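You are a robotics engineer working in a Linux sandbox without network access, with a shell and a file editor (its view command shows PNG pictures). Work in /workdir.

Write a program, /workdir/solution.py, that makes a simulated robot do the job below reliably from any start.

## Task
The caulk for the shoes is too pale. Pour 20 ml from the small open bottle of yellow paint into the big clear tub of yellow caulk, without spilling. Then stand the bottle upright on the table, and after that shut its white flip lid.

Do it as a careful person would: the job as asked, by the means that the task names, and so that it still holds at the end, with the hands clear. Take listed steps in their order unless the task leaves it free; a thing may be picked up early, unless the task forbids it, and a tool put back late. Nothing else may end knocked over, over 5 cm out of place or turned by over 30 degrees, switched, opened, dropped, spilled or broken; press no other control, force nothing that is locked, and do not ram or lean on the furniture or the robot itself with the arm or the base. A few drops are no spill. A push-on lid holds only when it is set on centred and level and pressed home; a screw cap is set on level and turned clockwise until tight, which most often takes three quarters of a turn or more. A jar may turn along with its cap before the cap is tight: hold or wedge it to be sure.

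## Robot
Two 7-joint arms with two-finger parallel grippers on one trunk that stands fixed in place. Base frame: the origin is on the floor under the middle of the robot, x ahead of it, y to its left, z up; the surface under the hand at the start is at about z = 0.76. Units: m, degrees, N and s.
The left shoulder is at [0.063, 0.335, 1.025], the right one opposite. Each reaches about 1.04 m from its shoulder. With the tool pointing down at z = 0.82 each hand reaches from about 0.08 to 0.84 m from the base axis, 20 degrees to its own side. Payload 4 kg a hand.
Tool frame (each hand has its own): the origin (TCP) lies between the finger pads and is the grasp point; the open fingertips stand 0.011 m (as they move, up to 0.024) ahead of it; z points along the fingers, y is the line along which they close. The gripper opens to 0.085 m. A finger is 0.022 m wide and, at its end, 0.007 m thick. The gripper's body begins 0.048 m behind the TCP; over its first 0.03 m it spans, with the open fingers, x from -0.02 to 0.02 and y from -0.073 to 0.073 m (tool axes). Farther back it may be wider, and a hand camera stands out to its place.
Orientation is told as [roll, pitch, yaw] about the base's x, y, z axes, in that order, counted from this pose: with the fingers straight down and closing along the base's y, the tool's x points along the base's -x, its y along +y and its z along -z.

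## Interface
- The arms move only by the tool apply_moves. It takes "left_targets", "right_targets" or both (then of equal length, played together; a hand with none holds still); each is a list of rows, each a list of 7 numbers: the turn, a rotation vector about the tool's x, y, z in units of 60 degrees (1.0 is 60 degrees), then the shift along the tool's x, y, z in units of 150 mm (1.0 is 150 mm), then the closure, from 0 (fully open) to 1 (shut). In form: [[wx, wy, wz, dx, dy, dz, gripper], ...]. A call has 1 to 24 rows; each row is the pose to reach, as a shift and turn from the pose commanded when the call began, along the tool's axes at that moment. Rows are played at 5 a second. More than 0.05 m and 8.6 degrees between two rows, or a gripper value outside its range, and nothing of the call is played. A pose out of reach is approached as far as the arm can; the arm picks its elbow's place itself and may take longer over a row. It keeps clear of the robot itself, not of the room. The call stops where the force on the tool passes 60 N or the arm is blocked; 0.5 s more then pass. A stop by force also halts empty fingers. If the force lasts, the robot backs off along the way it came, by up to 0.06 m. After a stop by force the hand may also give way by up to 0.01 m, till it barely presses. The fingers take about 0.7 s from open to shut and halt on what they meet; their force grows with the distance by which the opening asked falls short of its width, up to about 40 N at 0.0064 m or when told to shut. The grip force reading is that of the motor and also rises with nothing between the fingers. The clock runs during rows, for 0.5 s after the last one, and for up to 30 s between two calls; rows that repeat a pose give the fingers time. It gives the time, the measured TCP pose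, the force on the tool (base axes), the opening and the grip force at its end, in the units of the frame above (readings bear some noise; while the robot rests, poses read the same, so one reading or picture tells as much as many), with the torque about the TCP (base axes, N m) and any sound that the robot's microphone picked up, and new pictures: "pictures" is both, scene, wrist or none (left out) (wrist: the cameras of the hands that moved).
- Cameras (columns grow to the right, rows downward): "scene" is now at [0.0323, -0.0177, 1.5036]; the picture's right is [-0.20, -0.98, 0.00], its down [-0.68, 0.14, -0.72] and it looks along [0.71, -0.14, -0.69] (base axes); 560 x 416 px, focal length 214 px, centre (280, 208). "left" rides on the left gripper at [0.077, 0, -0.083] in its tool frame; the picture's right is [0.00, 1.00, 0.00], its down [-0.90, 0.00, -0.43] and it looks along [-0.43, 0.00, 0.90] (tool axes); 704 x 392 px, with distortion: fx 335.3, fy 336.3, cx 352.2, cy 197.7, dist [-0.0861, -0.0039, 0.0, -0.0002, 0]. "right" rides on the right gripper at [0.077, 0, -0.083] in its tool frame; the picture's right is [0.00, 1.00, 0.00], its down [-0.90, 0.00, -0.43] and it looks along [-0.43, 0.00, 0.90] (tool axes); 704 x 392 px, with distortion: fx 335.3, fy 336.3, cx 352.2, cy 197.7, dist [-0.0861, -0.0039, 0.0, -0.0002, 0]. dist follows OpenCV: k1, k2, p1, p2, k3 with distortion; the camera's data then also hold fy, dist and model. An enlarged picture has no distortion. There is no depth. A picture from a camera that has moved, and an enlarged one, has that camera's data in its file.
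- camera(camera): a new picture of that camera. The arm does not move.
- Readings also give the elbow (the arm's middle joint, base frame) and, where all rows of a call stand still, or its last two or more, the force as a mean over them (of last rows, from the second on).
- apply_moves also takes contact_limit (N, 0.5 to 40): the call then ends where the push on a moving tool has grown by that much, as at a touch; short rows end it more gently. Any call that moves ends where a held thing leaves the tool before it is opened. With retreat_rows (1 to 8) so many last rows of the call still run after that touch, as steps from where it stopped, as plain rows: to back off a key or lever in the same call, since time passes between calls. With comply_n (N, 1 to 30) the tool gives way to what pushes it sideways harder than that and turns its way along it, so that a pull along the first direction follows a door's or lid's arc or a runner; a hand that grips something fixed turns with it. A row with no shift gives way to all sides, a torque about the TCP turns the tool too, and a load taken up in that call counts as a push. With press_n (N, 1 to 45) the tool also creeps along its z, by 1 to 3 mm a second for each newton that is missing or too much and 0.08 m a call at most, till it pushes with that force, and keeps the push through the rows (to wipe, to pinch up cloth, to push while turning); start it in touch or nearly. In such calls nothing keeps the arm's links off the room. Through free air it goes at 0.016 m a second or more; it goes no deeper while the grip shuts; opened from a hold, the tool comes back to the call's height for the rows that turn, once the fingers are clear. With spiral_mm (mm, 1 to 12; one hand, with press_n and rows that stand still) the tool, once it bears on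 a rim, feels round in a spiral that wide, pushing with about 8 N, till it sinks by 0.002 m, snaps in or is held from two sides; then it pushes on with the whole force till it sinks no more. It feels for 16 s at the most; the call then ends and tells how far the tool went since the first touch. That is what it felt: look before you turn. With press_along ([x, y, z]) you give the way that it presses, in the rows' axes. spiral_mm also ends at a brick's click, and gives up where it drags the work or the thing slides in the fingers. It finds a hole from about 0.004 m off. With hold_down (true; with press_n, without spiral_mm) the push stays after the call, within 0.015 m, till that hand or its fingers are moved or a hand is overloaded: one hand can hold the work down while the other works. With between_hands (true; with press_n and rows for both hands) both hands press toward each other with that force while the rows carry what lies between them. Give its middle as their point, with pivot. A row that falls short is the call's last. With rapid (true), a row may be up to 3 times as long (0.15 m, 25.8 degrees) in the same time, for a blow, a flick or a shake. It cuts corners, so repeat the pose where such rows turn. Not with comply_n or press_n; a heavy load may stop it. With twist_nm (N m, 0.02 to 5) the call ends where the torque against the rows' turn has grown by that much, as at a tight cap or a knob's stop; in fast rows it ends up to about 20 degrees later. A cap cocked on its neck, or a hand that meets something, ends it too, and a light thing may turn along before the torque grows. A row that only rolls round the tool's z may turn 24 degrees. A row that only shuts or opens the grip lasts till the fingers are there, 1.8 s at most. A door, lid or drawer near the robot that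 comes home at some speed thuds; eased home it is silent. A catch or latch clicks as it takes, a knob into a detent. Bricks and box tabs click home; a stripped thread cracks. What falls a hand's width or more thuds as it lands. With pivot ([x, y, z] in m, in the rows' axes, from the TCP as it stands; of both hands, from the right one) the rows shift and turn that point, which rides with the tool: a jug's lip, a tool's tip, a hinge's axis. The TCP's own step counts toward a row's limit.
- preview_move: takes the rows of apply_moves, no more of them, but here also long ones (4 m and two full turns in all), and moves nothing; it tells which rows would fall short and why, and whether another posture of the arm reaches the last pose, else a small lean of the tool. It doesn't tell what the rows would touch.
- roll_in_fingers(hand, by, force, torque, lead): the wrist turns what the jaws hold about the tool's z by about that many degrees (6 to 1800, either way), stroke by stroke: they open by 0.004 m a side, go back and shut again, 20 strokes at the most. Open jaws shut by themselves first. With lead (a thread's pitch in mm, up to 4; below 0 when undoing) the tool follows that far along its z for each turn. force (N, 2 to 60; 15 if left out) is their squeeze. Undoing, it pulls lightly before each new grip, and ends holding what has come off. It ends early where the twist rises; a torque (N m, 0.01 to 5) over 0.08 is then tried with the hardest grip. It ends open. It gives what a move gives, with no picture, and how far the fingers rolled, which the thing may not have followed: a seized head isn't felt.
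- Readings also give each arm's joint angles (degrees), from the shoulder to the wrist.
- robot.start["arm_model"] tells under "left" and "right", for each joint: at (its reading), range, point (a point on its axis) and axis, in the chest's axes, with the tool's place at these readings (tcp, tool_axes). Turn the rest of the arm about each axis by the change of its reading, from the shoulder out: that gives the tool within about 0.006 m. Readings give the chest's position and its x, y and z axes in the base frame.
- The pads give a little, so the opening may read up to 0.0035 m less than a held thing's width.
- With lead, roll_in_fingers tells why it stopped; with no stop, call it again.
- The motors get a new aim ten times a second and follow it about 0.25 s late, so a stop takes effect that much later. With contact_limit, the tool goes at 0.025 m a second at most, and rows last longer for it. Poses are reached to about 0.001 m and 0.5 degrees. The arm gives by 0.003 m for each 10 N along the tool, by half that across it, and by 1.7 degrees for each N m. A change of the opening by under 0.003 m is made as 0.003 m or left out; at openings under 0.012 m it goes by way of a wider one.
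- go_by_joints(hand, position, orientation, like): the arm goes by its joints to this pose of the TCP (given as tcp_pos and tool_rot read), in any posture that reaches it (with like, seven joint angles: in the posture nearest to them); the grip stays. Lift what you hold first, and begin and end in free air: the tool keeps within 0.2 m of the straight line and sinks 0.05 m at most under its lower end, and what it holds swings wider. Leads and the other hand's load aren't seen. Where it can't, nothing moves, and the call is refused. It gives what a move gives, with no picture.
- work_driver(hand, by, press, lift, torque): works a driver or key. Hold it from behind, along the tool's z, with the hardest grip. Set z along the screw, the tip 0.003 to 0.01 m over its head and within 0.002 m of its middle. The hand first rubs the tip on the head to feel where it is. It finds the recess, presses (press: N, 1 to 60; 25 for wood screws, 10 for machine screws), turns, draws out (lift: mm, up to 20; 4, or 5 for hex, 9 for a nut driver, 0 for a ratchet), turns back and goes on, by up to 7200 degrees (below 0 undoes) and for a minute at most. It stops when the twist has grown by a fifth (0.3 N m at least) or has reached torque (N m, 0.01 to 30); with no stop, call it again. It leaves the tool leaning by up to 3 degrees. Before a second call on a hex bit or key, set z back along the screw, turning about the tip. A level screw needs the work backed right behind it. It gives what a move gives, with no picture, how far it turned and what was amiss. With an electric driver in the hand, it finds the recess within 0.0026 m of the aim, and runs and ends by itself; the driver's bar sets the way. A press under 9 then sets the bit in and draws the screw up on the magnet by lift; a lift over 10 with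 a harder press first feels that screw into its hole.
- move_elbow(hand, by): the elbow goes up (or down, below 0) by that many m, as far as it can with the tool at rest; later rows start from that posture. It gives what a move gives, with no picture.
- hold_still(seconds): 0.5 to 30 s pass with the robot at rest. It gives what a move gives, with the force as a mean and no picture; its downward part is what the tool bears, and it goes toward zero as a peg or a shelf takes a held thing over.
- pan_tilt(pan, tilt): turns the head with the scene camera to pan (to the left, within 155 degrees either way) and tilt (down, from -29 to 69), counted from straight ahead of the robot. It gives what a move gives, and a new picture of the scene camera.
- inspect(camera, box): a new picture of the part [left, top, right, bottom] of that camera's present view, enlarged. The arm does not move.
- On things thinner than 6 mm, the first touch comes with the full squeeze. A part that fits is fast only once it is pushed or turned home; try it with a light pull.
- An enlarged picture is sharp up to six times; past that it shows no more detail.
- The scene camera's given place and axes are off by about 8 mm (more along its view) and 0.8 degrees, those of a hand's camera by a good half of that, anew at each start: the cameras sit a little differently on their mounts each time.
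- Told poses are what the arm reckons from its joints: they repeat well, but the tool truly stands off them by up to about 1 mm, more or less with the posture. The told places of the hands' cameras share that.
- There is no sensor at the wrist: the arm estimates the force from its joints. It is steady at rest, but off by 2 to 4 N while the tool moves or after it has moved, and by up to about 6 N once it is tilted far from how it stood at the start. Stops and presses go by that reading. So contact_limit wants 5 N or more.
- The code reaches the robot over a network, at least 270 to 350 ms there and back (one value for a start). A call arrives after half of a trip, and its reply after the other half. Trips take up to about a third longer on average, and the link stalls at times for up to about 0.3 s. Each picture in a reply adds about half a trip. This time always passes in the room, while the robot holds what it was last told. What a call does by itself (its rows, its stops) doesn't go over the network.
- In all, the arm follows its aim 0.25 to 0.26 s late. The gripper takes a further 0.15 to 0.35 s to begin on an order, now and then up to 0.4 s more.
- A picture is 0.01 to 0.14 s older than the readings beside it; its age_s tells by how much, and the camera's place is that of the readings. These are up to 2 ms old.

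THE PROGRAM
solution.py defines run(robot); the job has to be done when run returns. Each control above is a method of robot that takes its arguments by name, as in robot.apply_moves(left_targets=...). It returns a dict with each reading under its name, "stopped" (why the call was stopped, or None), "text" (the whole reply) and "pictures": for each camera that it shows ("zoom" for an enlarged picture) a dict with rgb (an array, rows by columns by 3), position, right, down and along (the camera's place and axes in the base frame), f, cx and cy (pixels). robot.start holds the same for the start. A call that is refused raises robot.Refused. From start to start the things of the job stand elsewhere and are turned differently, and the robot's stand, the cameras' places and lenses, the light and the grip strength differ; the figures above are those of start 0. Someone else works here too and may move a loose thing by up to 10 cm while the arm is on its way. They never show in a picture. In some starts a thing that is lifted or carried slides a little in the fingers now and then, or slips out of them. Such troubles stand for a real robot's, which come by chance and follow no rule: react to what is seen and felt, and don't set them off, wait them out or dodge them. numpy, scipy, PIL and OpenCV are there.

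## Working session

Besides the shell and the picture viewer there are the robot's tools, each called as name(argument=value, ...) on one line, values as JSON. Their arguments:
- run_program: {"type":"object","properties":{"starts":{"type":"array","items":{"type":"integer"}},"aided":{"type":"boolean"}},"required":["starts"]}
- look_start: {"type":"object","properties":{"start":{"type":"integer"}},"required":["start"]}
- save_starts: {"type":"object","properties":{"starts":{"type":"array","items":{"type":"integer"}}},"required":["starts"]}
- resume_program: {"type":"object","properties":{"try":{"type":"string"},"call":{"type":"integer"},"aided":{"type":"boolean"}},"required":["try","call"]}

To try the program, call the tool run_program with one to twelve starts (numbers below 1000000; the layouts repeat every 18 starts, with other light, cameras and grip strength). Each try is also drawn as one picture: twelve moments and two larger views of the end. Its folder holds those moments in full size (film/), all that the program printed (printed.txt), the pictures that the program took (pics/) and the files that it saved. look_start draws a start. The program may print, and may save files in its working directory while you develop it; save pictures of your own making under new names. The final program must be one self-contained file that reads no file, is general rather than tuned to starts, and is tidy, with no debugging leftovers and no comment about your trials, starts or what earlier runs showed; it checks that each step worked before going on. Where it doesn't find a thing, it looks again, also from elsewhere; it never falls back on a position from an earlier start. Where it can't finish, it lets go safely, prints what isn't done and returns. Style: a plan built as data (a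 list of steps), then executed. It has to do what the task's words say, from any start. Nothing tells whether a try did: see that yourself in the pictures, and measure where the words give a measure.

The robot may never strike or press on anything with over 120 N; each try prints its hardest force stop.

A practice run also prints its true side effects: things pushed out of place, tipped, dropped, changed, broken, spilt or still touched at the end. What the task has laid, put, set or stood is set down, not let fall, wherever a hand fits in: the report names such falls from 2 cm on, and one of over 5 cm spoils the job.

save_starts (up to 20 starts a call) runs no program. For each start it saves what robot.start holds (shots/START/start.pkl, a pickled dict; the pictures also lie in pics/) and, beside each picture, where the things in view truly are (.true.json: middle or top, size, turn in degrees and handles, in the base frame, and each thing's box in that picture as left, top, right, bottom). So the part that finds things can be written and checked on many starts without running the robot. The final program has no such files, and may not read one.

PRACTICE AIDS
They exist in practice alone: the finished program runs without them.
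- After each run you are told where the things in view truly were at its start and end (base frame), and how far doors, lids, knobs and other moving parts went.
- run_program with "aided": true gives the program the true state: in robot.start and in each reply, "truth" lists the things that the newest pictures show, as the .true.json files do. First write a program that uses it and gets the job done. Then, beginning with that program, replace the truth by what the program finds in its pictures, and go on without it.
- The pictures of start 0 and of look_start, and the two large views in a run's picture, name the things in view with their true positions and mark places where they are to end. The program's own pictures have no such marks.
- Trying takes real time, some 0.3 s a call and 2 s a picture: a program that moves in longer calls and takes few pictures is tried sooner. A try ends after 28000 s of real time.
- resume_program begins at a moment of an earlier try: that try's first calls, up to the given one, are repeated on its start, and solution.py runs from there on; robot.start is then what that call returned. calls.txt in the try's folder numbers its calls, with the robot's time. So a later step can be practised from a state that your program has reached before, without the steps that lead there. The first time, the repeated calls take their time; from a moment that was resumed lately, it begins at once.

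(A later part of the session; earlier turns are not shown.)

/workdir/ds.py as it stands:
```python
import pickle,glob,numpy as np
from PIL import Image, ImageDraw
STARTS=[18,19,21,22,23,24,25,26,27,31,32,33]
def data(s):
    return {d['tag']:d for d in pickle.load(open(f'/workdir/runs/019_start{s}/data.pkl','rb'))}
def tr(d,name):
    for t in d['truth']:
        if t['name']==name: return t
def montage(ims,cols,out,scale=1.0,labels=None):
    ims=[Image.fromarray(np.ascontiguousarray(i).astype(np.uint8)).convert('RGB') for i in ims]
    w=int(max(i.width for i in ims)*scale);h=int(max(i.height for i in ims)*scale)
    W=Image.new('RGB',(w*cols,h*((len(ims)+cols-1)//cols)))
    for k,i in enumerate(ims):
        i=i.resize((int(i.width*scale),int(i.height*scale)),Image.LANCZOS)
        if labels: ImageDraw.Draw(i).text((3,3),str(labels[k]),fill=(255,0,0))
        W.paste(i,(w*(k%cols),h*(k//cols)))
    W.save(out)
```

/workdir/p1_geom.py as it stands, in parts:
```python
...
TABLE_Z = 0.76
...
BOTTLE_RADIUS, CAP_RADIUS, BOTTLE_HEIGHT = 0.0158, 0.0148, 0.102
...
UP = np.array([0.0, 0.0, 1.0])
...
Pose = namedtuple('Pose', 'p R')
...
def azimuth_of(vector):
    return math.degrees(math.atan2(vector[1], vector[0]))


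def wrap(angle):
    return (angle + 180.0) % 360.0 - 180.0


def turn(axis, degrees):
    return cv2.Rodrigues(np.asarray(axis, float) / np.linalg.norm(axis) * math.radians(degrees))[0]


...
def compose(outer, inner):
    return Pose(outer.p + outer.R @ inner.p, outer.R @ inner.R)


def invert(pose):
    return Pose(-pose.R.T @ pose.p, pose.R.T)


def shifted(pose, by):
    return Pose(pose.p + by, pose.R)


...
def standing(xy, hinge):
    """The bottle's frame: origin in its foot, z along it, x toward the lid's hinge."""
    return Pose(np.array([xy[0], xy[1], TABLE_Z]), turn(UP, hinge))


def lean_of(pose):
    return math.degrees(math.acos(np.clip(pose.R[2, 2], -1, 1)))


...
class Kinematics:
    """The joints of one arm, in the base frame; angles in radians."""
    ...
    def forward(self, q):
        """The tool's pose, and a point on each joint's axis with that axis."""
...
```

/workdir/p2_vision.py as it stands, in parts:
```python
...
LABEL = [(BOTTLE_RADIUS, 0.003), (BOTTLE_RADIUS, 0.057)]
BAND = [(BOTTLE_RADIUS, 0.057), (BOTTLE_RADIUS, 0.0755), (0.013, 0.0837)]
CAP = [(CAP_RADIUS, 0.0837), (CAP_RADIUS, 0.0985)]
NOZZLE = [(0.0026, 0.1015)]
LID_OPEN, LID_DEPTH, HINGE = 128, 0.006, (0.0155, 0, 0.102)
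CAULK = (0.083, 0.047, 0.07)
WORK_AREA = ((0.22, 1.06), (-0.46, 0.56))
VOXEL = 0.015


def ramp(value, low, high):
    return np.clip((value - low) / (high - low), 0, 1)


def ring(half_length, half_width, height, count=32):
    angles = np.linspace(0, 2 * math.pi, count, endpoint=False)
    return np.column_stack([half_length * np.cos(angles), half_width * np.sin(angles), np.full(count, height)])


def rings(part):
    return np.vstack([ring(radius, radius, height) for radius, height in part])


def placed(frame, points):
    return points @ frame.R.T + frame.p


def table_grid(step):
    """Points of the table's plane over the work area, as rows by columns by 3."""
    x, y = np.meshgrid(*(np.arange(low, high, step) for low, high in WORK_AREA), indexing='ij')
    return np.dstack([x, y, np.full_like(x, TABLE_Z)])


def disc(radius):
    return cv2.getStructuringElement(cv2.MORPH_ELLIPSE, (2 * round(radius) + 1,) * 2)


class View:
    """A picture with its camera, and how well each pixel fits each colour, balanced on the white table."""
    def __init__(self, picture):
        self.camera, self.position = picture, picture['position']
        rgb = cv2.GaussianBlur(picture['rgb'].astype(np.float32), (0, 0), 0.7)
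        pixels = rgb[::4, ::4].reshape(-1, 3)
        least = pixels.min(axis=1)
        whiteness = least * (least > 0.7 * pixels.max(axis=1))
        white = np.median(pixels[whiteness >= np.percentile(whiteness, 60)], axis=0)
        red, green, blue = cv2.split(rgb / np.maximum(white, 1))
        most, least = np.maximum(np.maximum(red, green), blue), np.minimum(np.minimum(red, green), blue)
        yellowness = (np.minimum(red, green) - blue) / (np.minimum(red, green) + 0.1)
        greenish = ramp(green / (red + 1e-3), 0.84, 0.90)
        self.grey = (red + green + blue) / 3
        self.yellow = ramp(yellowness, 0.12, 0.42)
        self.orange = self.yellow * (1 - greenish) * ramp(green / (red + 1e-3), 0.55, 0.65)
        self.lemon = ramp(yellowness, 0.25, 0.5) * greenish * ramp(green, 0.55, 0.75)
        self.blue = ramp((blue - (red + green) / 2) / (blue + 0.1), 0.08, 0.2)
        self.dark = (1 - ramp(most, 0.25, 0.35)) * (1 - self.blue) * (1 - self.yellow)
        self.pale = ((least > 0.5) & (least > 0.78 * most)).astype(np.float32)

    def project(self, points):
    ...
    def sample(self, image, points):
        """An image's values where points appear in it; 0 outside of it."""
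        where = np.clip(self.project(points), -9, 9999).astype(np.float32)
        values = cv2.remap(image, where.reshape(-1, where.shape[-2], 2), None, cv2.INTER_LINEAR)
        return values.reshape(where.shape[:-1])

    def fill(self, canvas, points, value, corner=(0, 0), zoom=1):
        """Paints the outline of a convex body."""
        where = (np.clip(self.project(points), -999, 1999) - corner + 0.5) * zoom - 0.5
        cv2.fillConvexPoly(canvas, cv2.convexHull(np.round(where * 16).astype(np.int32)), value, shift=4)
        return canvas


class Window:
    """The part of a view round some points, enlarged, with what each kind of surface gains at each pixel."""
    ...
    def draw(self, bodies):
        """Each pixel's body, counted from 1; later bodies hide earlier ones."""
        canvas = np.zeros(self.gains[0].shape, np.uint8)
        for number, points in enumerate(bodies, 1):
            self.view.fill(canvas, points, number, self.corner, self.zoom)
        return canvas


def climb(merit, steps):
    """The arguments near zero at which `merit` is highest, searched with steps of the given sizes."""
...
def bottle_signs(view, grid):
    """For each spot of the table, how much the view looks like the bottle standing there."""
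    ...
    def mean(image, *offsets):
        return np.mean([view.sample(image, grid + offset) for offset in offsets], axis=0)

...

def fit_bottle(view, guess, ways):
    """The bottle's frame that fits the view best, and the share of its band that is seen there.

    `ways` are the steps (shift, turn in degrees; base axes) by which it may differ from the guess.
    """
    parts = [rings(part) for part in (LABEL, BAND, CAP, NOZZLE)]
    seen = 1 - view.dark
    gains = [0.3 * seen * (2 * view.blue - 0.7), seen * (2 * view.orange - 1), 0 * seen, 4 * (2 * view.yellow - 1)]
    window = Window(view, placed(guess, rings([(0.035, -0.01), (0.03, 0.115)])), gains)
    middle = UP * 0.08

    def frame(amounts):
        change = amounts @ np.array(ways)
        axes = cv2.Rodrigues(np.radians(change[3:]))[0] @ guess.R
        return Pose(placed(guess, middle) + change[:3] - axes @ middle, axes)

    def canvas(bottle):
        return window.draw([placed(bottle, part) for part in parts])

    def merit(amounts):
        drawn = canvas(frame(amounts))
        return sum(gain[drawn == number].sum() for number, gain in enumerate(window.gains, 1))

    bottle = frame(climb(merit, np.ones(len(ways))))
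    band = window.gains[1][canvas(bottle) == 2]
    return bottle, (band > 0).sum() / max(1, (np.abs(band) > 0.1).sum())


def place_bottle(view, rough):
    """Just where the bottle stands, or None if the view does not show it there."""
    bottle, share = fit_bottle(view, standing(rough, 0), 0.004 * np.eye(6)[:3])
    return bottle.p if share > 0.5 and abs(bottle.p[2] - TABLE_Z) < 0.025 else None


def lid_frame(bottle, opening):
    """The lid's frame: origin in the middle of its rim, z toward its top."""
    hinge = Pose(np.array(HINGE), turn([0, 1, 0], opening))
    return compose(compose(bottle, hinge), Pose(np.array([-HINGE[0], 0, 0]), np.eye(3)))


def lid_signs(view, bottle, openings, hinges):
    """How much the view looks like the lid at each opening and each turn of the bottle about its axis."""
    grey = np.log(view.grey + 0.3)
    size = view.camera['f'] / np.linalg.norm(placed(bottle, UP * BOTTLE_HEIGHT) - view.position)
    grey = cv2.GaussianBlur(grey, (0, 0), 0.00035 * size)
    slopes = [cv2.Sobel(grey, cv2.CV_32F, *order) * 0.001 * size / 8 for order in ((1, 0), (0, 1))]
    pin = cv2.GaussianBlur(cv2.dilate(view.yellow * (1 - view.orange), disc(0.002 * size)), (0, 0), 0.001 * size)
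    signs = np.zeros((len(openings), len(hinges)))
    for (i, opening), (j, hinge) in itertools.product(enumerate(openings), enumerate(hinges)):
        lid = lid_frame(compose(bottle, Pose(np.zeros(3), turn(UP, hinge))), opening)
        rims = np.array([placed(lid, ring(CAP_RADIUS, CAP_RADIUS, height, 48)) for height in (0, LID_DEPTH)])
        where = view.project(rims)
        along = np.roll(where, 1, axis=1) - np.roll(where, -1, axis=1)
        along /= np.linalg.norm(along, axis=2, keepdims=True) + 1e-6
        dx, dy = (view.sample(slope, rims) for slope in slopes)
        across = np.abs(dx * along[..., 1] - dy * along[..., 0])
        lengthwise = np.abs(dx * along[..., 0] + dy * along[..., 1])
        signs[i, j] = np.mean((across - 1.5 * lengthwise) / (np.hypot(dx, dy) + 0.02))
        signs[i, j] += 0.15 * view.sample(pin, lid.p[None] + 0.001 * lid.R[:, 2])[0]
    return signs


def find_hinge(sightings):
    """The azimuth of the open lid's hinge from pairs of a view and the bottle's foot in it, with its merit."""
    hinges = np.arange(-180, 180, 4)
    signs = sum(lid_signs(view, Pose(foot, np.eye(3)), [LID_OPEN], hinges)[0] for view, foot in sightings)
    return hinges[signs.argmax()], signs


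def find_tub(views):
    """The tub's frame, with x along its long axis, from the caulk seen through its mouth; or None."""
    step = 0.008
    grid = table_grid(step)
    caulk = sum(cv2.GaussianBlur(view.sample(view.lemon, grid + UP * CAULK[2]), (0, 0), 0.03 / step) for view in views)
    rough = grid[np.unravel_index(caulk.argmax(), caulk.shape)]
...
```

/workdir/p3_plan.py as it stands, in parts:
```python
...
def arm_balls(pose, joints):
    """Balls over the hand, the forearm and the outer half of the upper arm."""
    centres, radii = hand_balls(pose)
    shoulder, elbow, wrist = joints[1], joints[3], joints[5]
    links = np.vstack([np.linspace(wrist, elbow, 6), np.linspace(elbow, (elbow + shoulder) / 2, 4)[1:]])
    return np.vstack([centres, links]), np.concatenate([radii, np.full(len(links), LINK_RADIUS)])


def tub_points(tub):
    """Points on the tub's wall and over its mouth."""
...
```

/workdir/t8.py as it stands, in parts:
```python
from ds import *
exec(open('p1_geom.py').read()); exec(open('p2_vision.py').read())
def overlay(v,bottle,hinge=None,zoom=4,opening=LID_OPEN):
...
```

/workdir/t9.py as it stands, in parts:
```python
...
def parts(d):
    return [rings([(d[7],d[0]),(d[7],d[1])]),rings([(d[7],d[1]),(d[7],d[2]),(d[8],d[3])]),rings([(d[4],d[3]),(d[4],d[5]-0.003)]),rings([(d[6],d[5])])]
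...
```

View /workdir/pics/m1.png

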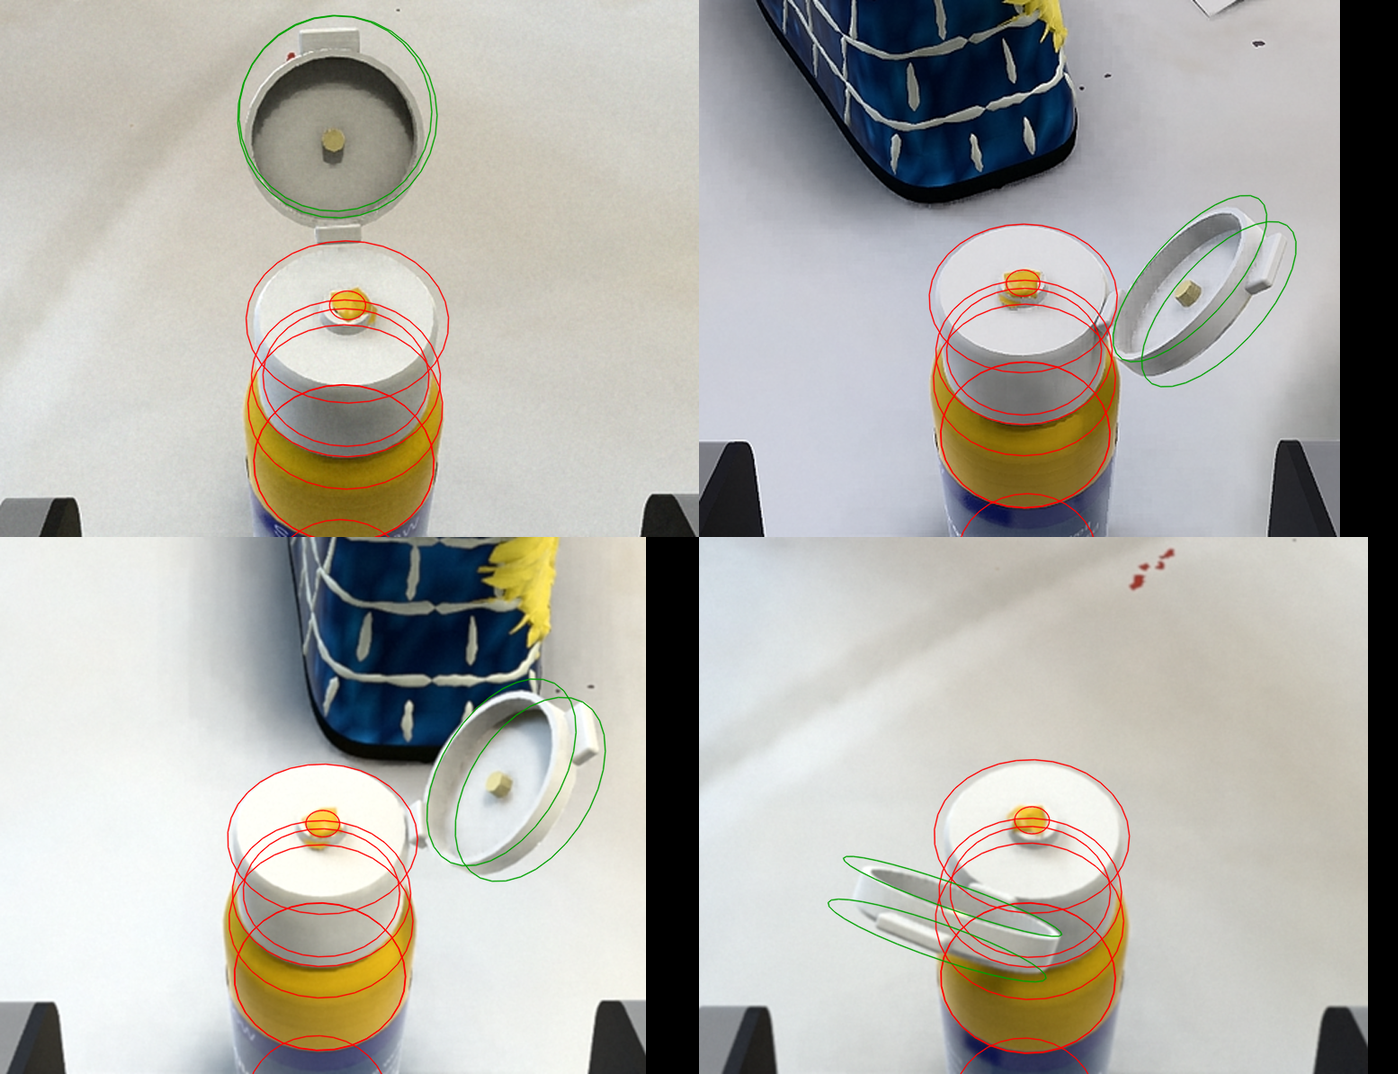

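```bash
cd /workdir; python3 - <<'EOF'
s=open('p2_vision.py').read()
s=s.replace("CAP = [(CAP_RADIUS, 0.0837), (CAP_RADIUS, 0.0985)]","CAP = [(0.0148, 0.0837), (0.0133, 0.0998)]")
s=s.replace("LID_OPEN, LID_DEPTH, HINGE = 128, 0.006, (0.0155, 0, 0.102)","LID_RIMS = [(0.0135, 0.0), (0.0122, 0.0), (0.0135, 0.0045)]\nLID_OPEN, HINGE = 128, (0.0148, 0, 0.1005)")
s=s.replace("rims = np.array([placed(lid, ring(CAP_RADIUS, CAP_RADIUS, height, 48)) for height in (0, LID_DEPTH)])","rims = placed(lid, rings(LID_RIMS)).reshape(len(LID_RIMS), -1, 3)")
s=s.replace("count=32","count=40")
open('p2_vision.py','w').write(s)
EOF
cat > t10.py <<'EOF'
from ds import *
exec(open('p1_geom.py').read()); exec(open('p2_vision.py').read())
items=[]
for s in STARTS:
    D=data(s); b=tr(D['ready'],'paint bottle'); B=np.array([*b['centre'][:2],0.76])
    for k in ('mid_zoom','at'):
        v=View(D[k]['pic']); p=place_bottle(v,B)
        if p is not None: items.append((v,Pose(p,np.eye(3)),b['yaw']+90))
x0=np.array([0.0135,0.0122,0.0135,0.0045,0.0148,0.1005])
def m(x):
    global LID_RIMS,HINGE
    LID_RIMS=[(x[0],0),(x[1],0),(x[2],x[3])]; HINGE=(x[4],0,x[5])
    return np.mean([lid_signs(v,b,[128],h+np.array([-3,-1,1,3,5])).max() for v,b,h in items])
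print(m(x0)); x=x0+climb(lambda c:m(x0+c),np.full(6,0.0006)); print(x.round(4),m(x))
EOF
time python3 t10.py
```

```text
0.5130186344714757
[0.0129 0.0129 0.0133 0.0044 0.0148 0.1006] 0.5578065236355361
real	0m45.221s
user	0m45.203s
sys	0m0.188s
```

```bash
cd /workdir; python3 - <<'EOF'
s=open('p2_vision.py').read()
s=s.replace("LID_RIMS = [(0.0135, 0.0), (0.0122, 0.0), (0.0135, 0.0045)]","LID = [(0.0130, 0.0), (0.0133, 0.0044)]").replace("LID_RIMS","LID")
s=s.replace("ramp(yellowness, 0.25, 0.5) * greenish * ramp(green, 0.55, 0.75)","ramp(yellowness, 0.25, 0.5) * greenish * ramp(green, 0.55, 0.75) * (green < 1.03 * red)")
s+='''

class Clutter:
    """The space over the table that no camera has seen through, and the table's bare parts."""

    def __init__(self):
        self.ground = table_grid(VOXEL)
        self.cells = self.ground + (np.arange(18) + 0.3)[:, None, None, None] * VOXEL * UP
        self.free = np.zeros(self.cells.shape[:-1], bool)

    def add(self, view, robot_balls):
        """Frees the cells behind which the view shows the white table."""
        table = cv2.erode(view.pale, disc(0.007 * view.camera['f'] / (view.position[2] - TABLE_Z)))
        for centre, radius in zip(*robot_balls):
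            if (centre - view.position) @ view.camera['along'] > radius + 0.02:
                view.fill(table, centre + 1.4 * radius * BALL, 0)
        self.free |= view.sample(table, self.cells) > 0.5

    def table(self):
        """The ground cells within the table's outline."""
        seen = cv2.morphologyEx(self.free[0].astype(np.uint8), cv2.MORPH_OPEN, disc(2))
        return cv2.fillConvexPoly(np.zeros_like(seen), cv2.convexHull(cv2.findNonZero(seen)), 1) > 0

    def points(self, known):
        """The cells that may be filled, built up from the table, but for those near the known points."""
        filled = ~self.free
        filled[0] &= self.table() & (cKDTree(known[:, :2]).query(self.ground[..., :2])[0] > 0.03)
        filled[0] = cv2.morphologyEx(filled[0].astype(np.uint8), cv2.MORPH_OPEN, np.ones((2, 2))) > 0
        for level in range(1, len(filled)):
            filled[level] &= cv2.dilate(filled[level - 1].astype(np.uint8), disc(1)) > 0
        return self.cells[filled]
'''
s=s.replace("VOXEL = 0.015\n","VOXEL = 0.015\nBALL = np.array([corner for corner in itertools.product((-1, 0, 1), repeat=3) if any(corner)])\nBALL = BALL / np.linalg.norm(BALL, axis=1)[:, None]\n")
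open('p2_vision.py','w').write(s)
EOF
cat > t7.py <<'EOF'
from ds import *
import time
for f in ('p1_geom.py','p2_vision.py','p3_plan.py'): exec(open(f).read())
ims=[]
for s in STARTS:
    D=data(s); V={k:View(d['pic']) for k,d in D.items()}
    b=tr(D['ready'],'paint bottle'); B=np.array([*b['centre'][:2],0.76]); t=tr(D['watch'],'ice cream tub')
    t0=time.time()
    sv=[V[k] for k in ('survey_left','survey_right','survey_scene')]
    grid=table_grid(0.004); signs=[bottle_signs(v,grid) for v in sv]; near=np.linalg.norm(grid-B,axis=2)<0.035
    o=f'{s} '+' '.join('%.2f/%.2f'%(g[near].max(),g[~near].max()) for g in signs)
    T=find_tub(sv); o+=f" tub {((T.p[:2]-t['centre'][:2])*1000).round()} {wrap(2*(azimuth_of(T.R[:,0])-t['yaw']))/2:.0f}"
    for k in ('mid','mid_zoom','ready','at'):
        p=place_bottle(V[k],B+[0.006,-0.005,0])
        if p is not None:
            h,sg=find_hinge([(V[k],p)]); far=sg[np.abs(wrap(np.arange(-180,180,4)-h))>30].max()
            o+=f" |{k} h{wrap(h-b['yaw']-90):.0f} {sg.max():.2f}/{far:.2f}"
        else: o+=f' |{k} None'
    C=Clutter(); K={h:Kinematics(D['start_left']['state'],h) for h in ('left','right')}
    for k in ('survey_left','survey_right','survey_scene','watch'):
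        bl=[arm_balls(*K[h].forward(np.radians(D[k]['state'][h+'_joint angles']))[:2]) for h in K]
        C.add(V[k],(np.vstack([x[0] for x in bl]),np.concatenate([x[1] for x in bl])))
    P=C.points(np.vstack([tub_points(T),B[None]]))
    im=np.full((500,500,3),255,np.uint8); px=lambda p:(int((0.56-p[1])*490),int((1.1-p[0])*490))
    for p in C.ground[~C.table()]: cv2.circle(im,px(p),2,(200,200,255),-1)
    for p in P[np.argsort(P[:,2])]: cv2.circle(im,px(p),4,tuple(int(c) for c in cv2.applyColorMap(np.uint8([[(p[2]-0.76)/0.27*255]]),cv2.COLORMAP_JET)[0,0][::-1]),-1)
    for th in D['survey_scene']['truth']+D['survey_left']['truth']+D['survey_right']['truth']:
        if 'size' in th and 'centre' in th:
            cv2.polylines(im,[np.array([px(q) for q in placed(standing(th['centre'],th['yaw']),np.array([[a*th['size'][0]/2,c*th['size'][1]/2,0] for a,c in((1,1),(1,-1),(-1,-1),(-1,1))]))])],True,(0,0,0),1)
    ims.append(im)
    print(o,'%.1fs'%(time.time()-t0))
montage(ims,4,'pics/m1.png',0.8,STARTS)
EOF
python3 t7.py
```

```text
18 0.83/0.06 0.88/0.18 0.71/0.14 tub [-0.  6.] -10 |mid h2 0.14/0.04 |mid_zoom h-2 0.16/0.01 |ready h2 0.25/0.02 |at None 18.0s
19 1.00/0.09 0.88/0.19 0.99/0.52 tub [16. -5.] -1 |mid h0 0.33/0.14 |mid_zoom h0 0.53/0.00 |ready h0 0.46/0.06 |at h4 0.29/0.08 21.9s
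21 1.00/0.07 0.85/0.22 0.00/0.16 tub [6. 8.] -2 |mid h1 0.53/0.05 |mid_zoom h1 0.64/0.11 |ready h1 0.53/0.10 |at h1 0.31/0.29 19.6s
22 1.00/0.19 1.00/0.22 0.77/0.18 tub [ 4. -2.] -8 |mid h3 0.47/0.06 |mid_zoom h3 0.69/0.07 |ready h3 0.62/0.01 |at h3 0.58/0.03 19.1s
23 0.94/0.16 0.78/0.18 0.00/0.07 tub [8. 2.] -6 |mid h2 0.45/0.00 |mid_zoom h-2 0.58/-0.01 |ready h-2 0.56/0.09 |at h-2 0.32/0.09 19.3s
24 0.99/0.06 1.00/0.21 0.95/0.28 tub [ 9. -7.] -3 |mid h4 0.70/0.05 |mid_zoom h4 0.64/0.05 |ready h4 0.68/0.03 |at h0 0.64/0.06 18.6s
25 0.89/0.11 0.92/0.18 0.87/0.16 tub [9. 1.] -3 |mid h3 0.50/0.01 |mid_zoom h3 0.54/0.00 |ready h3 0.60/-0.02 |at h3 0.80/-0.01 20.6s
26 0.88/0.11 1.00/0.21 0.51/0.48 tub [8. 1.] -6 |mid h-1 0.31/0.07 |mid_zoom h3 0.46/0.04 |ready h-1 0.41/0.05 |at h3 0.57/0.09 19.7s
27 0.82/0.15 0.82/0.14 0.68/0.15 tub [-6.  8.] -2 |mid h0 0.23/0.02 |mid_zoom h0 0.39/-0.01 |ready h0 0.26/0.01 |at None 25.8s
31 1.00/0.17 0.82/0.21 0.81/0.25 tub [0. 3.] 3 |mid h1 0.44/0.03 |mid_zoom h1 0.51/0.02 |ready h1 0.49/0.05 |at h1 0.31/0.03 20.8s
32 0.85/0.06 0.87/0.19 0.62/0.17 tub [ 0. -6.] -3 |mid h2 0.20/0.02 |mid_zoom h2 0.26/-0.01 |ready h-2 0.22/0.01 |at None 25.5s
33 1.00/0.17 0.56/0.18 0.64/0.14 tub [10.  4.] -2 |mid h1 0.47/0.01 |mid_zoom h1 0.54/0.01 |ready h5 0.47/0.04 |at h1 0.59/0.02 24.5s
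```

View /workdir/pics/m1.png

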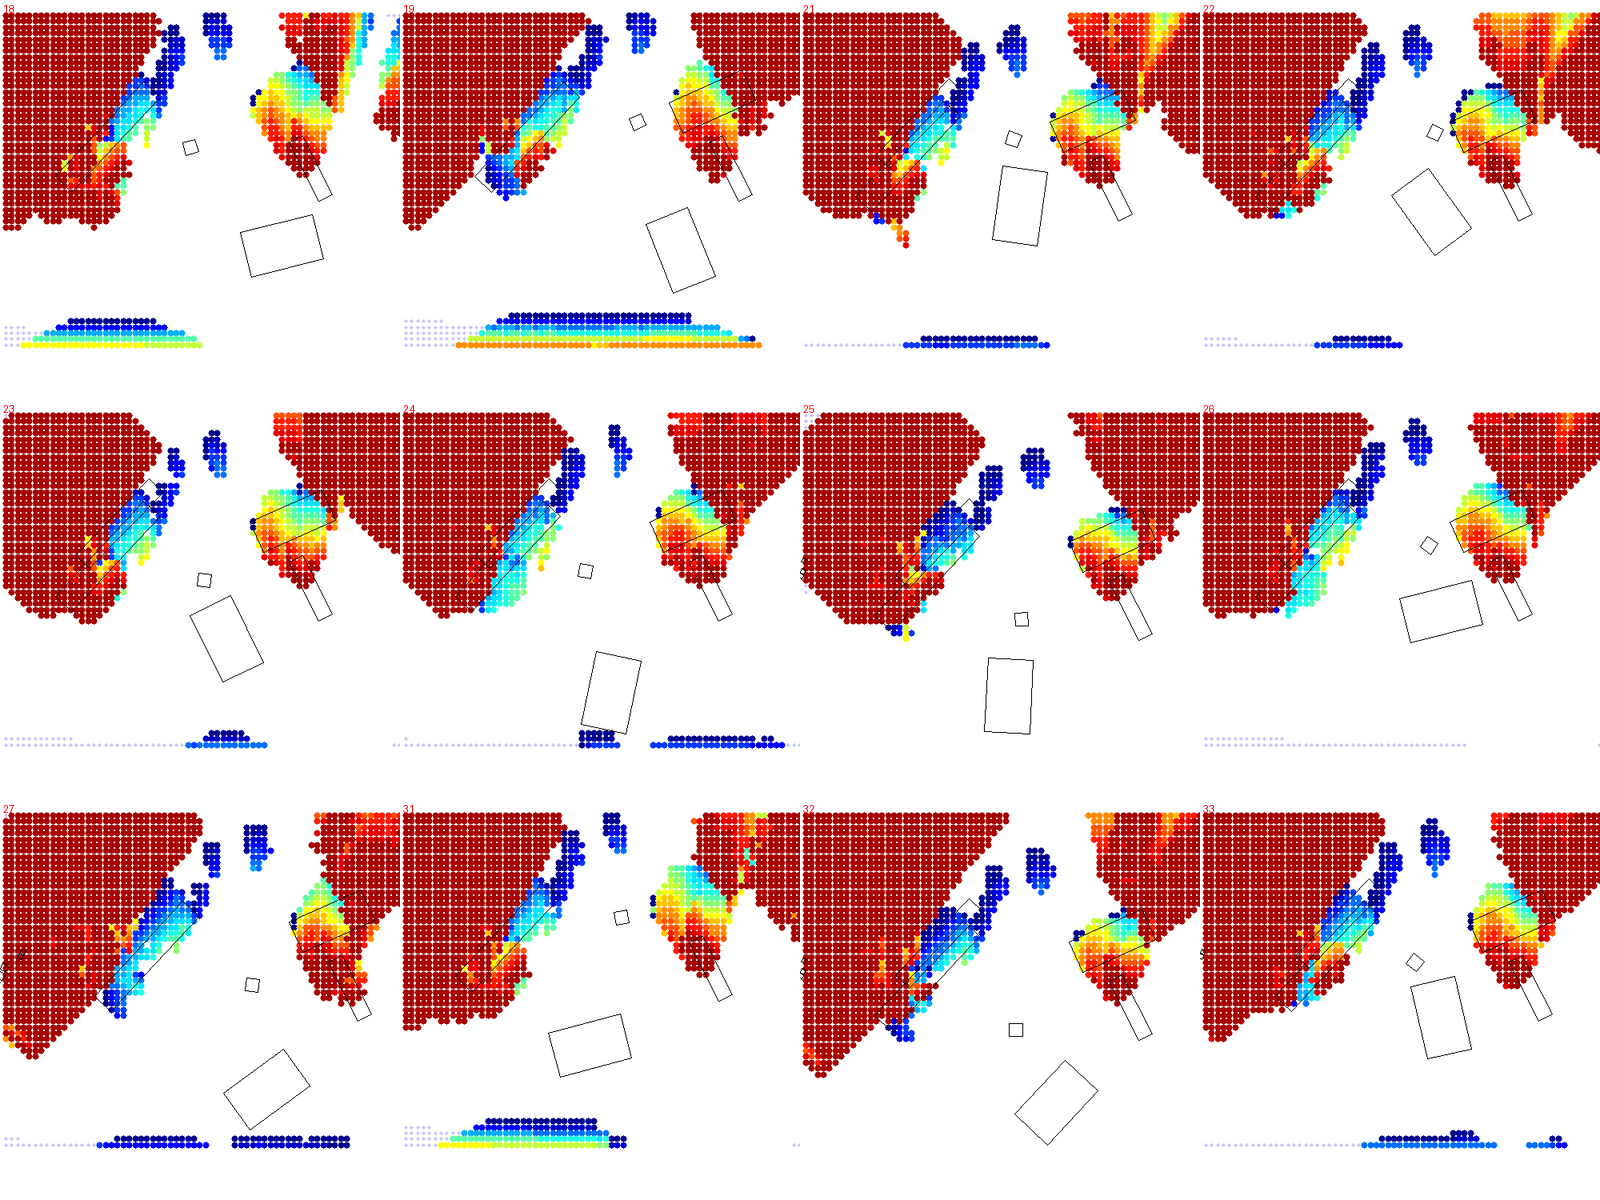

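```bash
cd /workdir; python3 - <<'EOF'
s=open('p2_vision.py').read()
a=s.index('    def table(self):')
s=s[:a]+'''    def table(self):
        """The ground cells from the table's front edge on."""
        rows = np.maximum.accumulate(self.free[0].mean(axis=1) > 0.7)
        return np.broadcast_to(rows[:, None], self.free[0].shape)

    def points(self, known):
        """The cells that may be filled, built up from the table, but for those near the known points."""
        filled = (~self.free).astype(np.uint8)
        filled[0] &= self.table() & (cKDTree(known[:, :2]).query(self.ground[..., :2])[0] > 0.03)
        filled[0] = cv2.morphologyEx(filled[0], cv2.MORPH_OPEN, disc(1))
        for level in range(1, len(filled)):
            filled[level] &= cv2.dilate(filled[level - 1], disc(level % 3 == 1))
        return self.cells[filled > 0]
'''
open('p2_vision.py','w').write(s)
s=open('t7.py').read()
s=s.replace("('survey_left','survey_right','survey_scene','watch')","('start_left','start_right','start_scene','survey_left','survey_right','survey_scene','watch','high')")
s=s.replace("for k in ('mid','mid_zoom','ready','at'):","for k in ():")
s=s.replace("    im=np.full","    o+=' %.1fs '%(time.time()-t0)\n    im=np.full").replace("for s in STARTS:","for s in STARTS[:8]:")
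open('t7.py','w').write(s)
EOF
python3 t7.py
```

```text
18 0.83/0.06 0.88/0.18 0.71/0.14 tub [-0.  6.] -10 0.3s  10.2s
19 1.00/0.09 0.88/0.19 0.99/0.52 tub [16. -5.] -1 0.3s  15.2s
21 1.00/0.07 0.85/0.22 0.00/0.16 tub [6. 8.] -2 0.3s  11.7s
22 1.00/0.19 1.00/0.22 0.77/0.18 tub [ 4. -2.] -8 0.3s  13.0s
23 0.94/0.16 0.78/0.18 0.00/0.07 tub [8. 2.] -6 0.3s  12.8s
24 0.99/0.06 1.00/0.21 0.95/0.28 tub [ 9. -7.] -3 0.3s  13.5s
25 0.89/0.11 0.92/0.18 0.87/0.16 tub [9. 1.] -3 0.3s  18.6s
26 0.88/0.11 1.00/0.21 0.51/0.48 tub [8. 1.] -6 0.3s  12.5s
```

View /workdir/pics/m1.png

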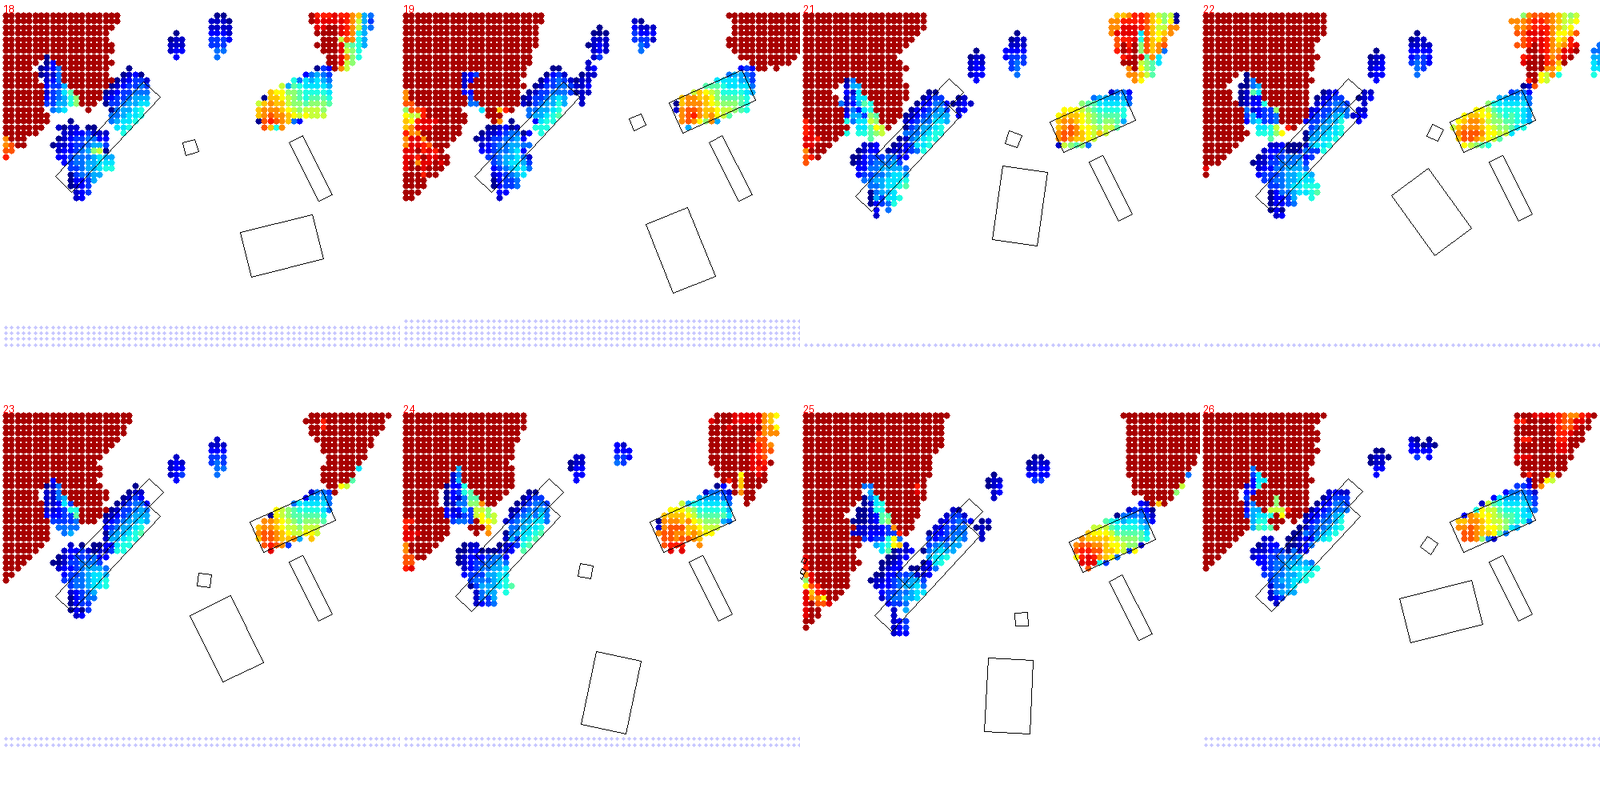

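```bash
cd /workdir; python3 - <<'EOF'
s=open('p2_vision.py').read()
a=s.index('def fit_bottle('); b=s.index('def lid_signs(')
s=s[:a]+'''def lid_frame(bottle, opening):
    """The lid's frame: origin in the middle of its rim, z toward its top."""
    hinge = Pose(np.array(HINGE), turn([0, 1, 0], opening))
    return compose(compose(bottle, hinge), Pose(np.array([-HINGE[0], 0, 0]), np.eye(3)))


def fit_bottle(view, guess, ways, opening=None):
    """The bottle's frame that fits the view best, with the shares of its band and its nozzle that show there.

    `ways` are the steps (shift, turn in degrees; base axes) by which it may differ from the guess.
    `opening` is the lid's angle, if the guess tells where its hinge is.
    """
    parts = [rings(part) for part in (LABEL, BAND, CAP, NOZZLE)]
    if opening is not None:
        parts.append(placed(lid_frame(Pose(np.zeros(3), np.eye(3)), opening), 1.1 * rings(LID)))
    seen = 1 - view.dark
    gains = [0.3 * seen * (2 * view.blue - 0.7), seen * (2 * view.orange - 1), 0 * seen, 4 * (2 * view.yellow - 1)]
    window = Window(view, placed(guess, rings([(0.035, -0.01), (0.03, 0.115)])), gains)
    middle = UP * 0.08
    pixels_per_mm = 0.001 * window.zoom * view.camera['f'] / np.linalg.norm(placed(guess, middle) - view.position)

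    def frame(amounts):
        change = amounts @ np.array(ways)
        axes = cv2.Rodrigues(np.radians(change[3:]))[0] @ guess.R
        return Pose(placed(guess, middle) + change[:3] - axes @ middle, axes)

    def shown(amounts):
        bottle = frame(amounts)
        drawn = window.draw([placed(bottle, part) for part in parts])
        return [gain[drawn == number] for number, gain in enumerate(window.gains, 1)]

    def merit(amounts):
        return sum(gain.sum() for gain in shown(amounts)) / pixels_per_mm ** 2 - 0.5 * amounts @ amounts

    best = climb(merit, np.ones(len(ways)))
    _, band, _, nozzle = shown(best)
    return frame(best), (band > 0).sum() / max(1, (np.abs(band) > 0.1).sum()), (nozzle > 0).sum() / max(1, nozzle.size)


def fit_standing(view, guess, opening=None):
    """The standing bottle's frame as the view has it, a little off the table by the camera's error; or None."""
    bottle, band, _ = fit_bottle(view, guess, 0.004 * np.eye(6)[:3], opening)
    return bottle if band > 0.6 and abs(bottle.p[2] - TABLE_Z) < 0.025 else None


def onto_table(view, bottle):
    """A standing bottle's frame, moved along the line of sight until it stands on the table."""
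    sight = bottle.p + 0.08 * UP - view.position
    return shifted(bottle, sight * (TABLE_Z - bottle.p[2]) / sight[2])


def fit_held(view, tool, held):
    """The bottle's frame in the tool's, allowing for sliding and swivelling between the pads; or None."""
    ways = [[*0.003 * tool.R[:, 0], 0, 0, 0], [*0.003 * tool.R[:, 2], 0, 0, 0], [0, 0, 0, *4 * tool.R[:, 1]]]
    guess = compose(tool, held)
    for slide in (0, 0.007, 0.014, 0.021):
        bottle, band, nozzle = fit_bottle(view, shifted(guess, -slide * guess.R[:, 2]), ways, LID_OPEN)
        if band > 0.7 and nozzle > 0.6:
            return compose(invert(tool), bottle)
    return None


'''+s[b:]
open('p2_vision.py','w').write(s)
EOF
cat > t11.py <<'EOF'
from ds import *
import time
for f in ('p1_geom.py','p2_vision.py','p3_plan.py'): exec(open(f).read())
for s in STARTS:
    D=data(s); d=D['reshut']; b=tr(d,'paint bottle'); tool=Pose(*d['left']); v=View(d['pic'])
    g=standing(b['centre'],b['yaw']+90)
    f,band,noz=fit_bottle(v,g,0.004*np.eye(6)[:3],128)
    o=f"{s} {((f.p-g.p)*1000).round(1)} {band:.2f} {noz:.2f}"
    held=compose(invert(tool),f); off=f.p-g.p; offt=tool.R.T@off
    for k in ('reshut','lifted','over','back','trouble'):
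        if k not in D: continue
        d=D[k]; b=tr(d,'paint bottle'); tool=Pose(*d['left']); t0=time.time()
        h=fit_held(View(d['pic']),tool,held)
        if h is None: o+=f' |{k} None'; continue
        w=compose(tool,h); e=placed(w,UP*0.051)-tool.R@offt-b['centre']
        o+=f" |{k} {(e*1000).round().astype(int)} {lean_of(w):.0f}/{b['tilt']}"
    t=tr(D['watch'],'ice cream tub')
    if 'watch2' in D:
        T=find_tub([View(D['watch2']['pic'])]); o+=f" tub {T and ((T.p[:2]-t['centre'][:2])*1000).round()}"
    print(o,'%.2f'%(time.time()-t0))
EOF
python3 t11.py
```

```text
18 [-4.9  3.7  8.2] 0.96 0.97 |reshut [0 1 0] 1/0 |lifted [0 0 0] 0/0 |over [ 1 -1 -1] 0/0 |back [0 2 2] 2/0 tub None 0.09
19 [ 0.5 -7.2 -5. ] 0.83 0.99 |reshut [ 1 -2  2] 4/0 |lifted [ 1 -1  2] 3/0 |over [0 0 0] 0/0 |back [ 1 -1  1] 3/0 tub [ 8. -1.] 0.07
21 [ 3.5 -8.1 -4.5] 0.92 0.96 |reshut [0 0 0] 0/0 |lifted [-1 -2  3] 8/3 |over [ 0 -1  3] 10/6 |back [-1 -1  1] 9/6 tub [-11.  11.] 0.08
22 [0.7 3.2 4.4] 0.85 0.99 |reshut [ 0 -1  2] 3/0 |lifted [ 0 -1  3] 3/0 |over [0 0 2] 2/0 |back [ 1 -1  2] 2/0 tub [-2.  0.] 0.08
23 [-4.6 -4.2 -1.3] 0.82 0.98 |reshut [ 0 -2  2] 3/0 |lifted [ 0 -2  3] 4/0 |over [ 0 -1  1] 2/0 |back [ 1 -3  4] 5/0 tub [-1.  5.] 0.08
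24 [-0.8 -1.4 -5.8] 0.85 0.98 |reshut [ 1 -1  3] 3/0 |lifted None |over None |trouble None tub [-9. -9.] 0.18
25 [-4.7  1.7  3.5] 0.80 0.96 |reshut [ 0 -2  2] 4/0 |lifted [-1 -2  2] 4/0 |over [ 0 -1  0] 2/0 |back [ 0 -3  4] 5/0 tub [-1.  3.] 0.08
26 [ 5.2 -3.9 -5.3] 0.94 0.98 |reshut [0 0 0] 0/0 |lifted [ 1 -1  1] 4/1 |over [0 0 0] 5/4 |back None tub [2. 0.] 0.25
27 [2.4 0.8 0.8] 0.91 0.96 |reshut [0 0 0] 0/0 |lifted [ 0 -1 -1] 2/0 |over [ 0 -1  0] 2/0 |back [1 0 0] 1/0 tub None 0.07
31 [-0.4 -0.3  1.1] 0.89 0.99 |reshut [ 1 -1  2] 3/0 |lifted [ 1 -2  3] 3/0 |over [0 1 2] 1/1 |back [ 1 -1  2] 4/0 tub [5. 3.] 0.08
32 [-2.8 -3.   2.1] 0.95 0.92 |reshut [0 0 0] 1/0 |lifted [1 0 0] 0/0 |over [ 0 -3 -1] 1/0 |back [1 1 0] 1/0 tub None 0.08
33 [ 6.8 -3.5 -6.3] 0.80 0.96 |reshut [ 0 -1  3] 4/0 |lifted [ 0 -2  2] 3/0 |over [ 0 -1  2] 2/0 |back [ 1 -1  2] 2/0 tub [-7.  4.] 0.07
```

```bash
cd /workdir; cat > t12.py <<'EOF'
from ds import *
for f in ('p1_geom.py','p2_vision.py','p3_plan.py'): exec(open(f).read())
ims=[];ms=[]
for s,k in ((25,'reshut'),(23,'back'),(26,'back'),(21,'over'),(24,'lifted')):
    D=data(s); d=D['reshut']; b=tr(d,'paint bottle'); tool=Pose(*d['left']); v=View(d['pic'])
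    f=fit_standing(v,standing(b['centre'],b['yaw']+90),128); held=compose(invert(tool),f)
    d=D[k]; tool=Pose(*d['left']); v=View(d['pic']); w=compose(tool,held)
    ways = [[*0.003 * tool.R[:, 0], 0, 0, 0], [*0.003 * tool.R[:, 2], 0, 0, 0], [0, 0, 0, *4 * tool.R[:, 1]]]
    if k!='reshut': w,ba,no=fit_bottle(v,w,ways,128); print(ba,no)
    l,t=int(v.camera['cx'])-100,150
    for src,out in ((v.camera['rgb'],ims),((np.dstack([v.orange,v.dark*0.5,v.blue])*255).astype(np.uint8),ms)):
        im=cv2.resize(src[t:,l:l+200],None,fx=2,fy=2,interpolation=cv2.INTER_CUBIC)
        for part in (LABEL,BAND,CAP,NOZZLE):
            for rr,h in part: cv2.polylines(im,[np.round(((v.project(placed(w,ring(rr,rr,h)))-[l,t]+0.5)*2-0.5)*16).astype(np.int32)],True,(0,255,255),1,cv2.LINE_AA,4)
        out.append(im)
montage(ims+ms,5,'pics/m1.png',0.9)
EOF
python3 t12.py
```

```text
0.9489569462938304 0.8407643312101911
0.39705882352941174 0.0
0.998371335504886 0.9076212471131639
0.12062256809338522 0.16863905325443787
```

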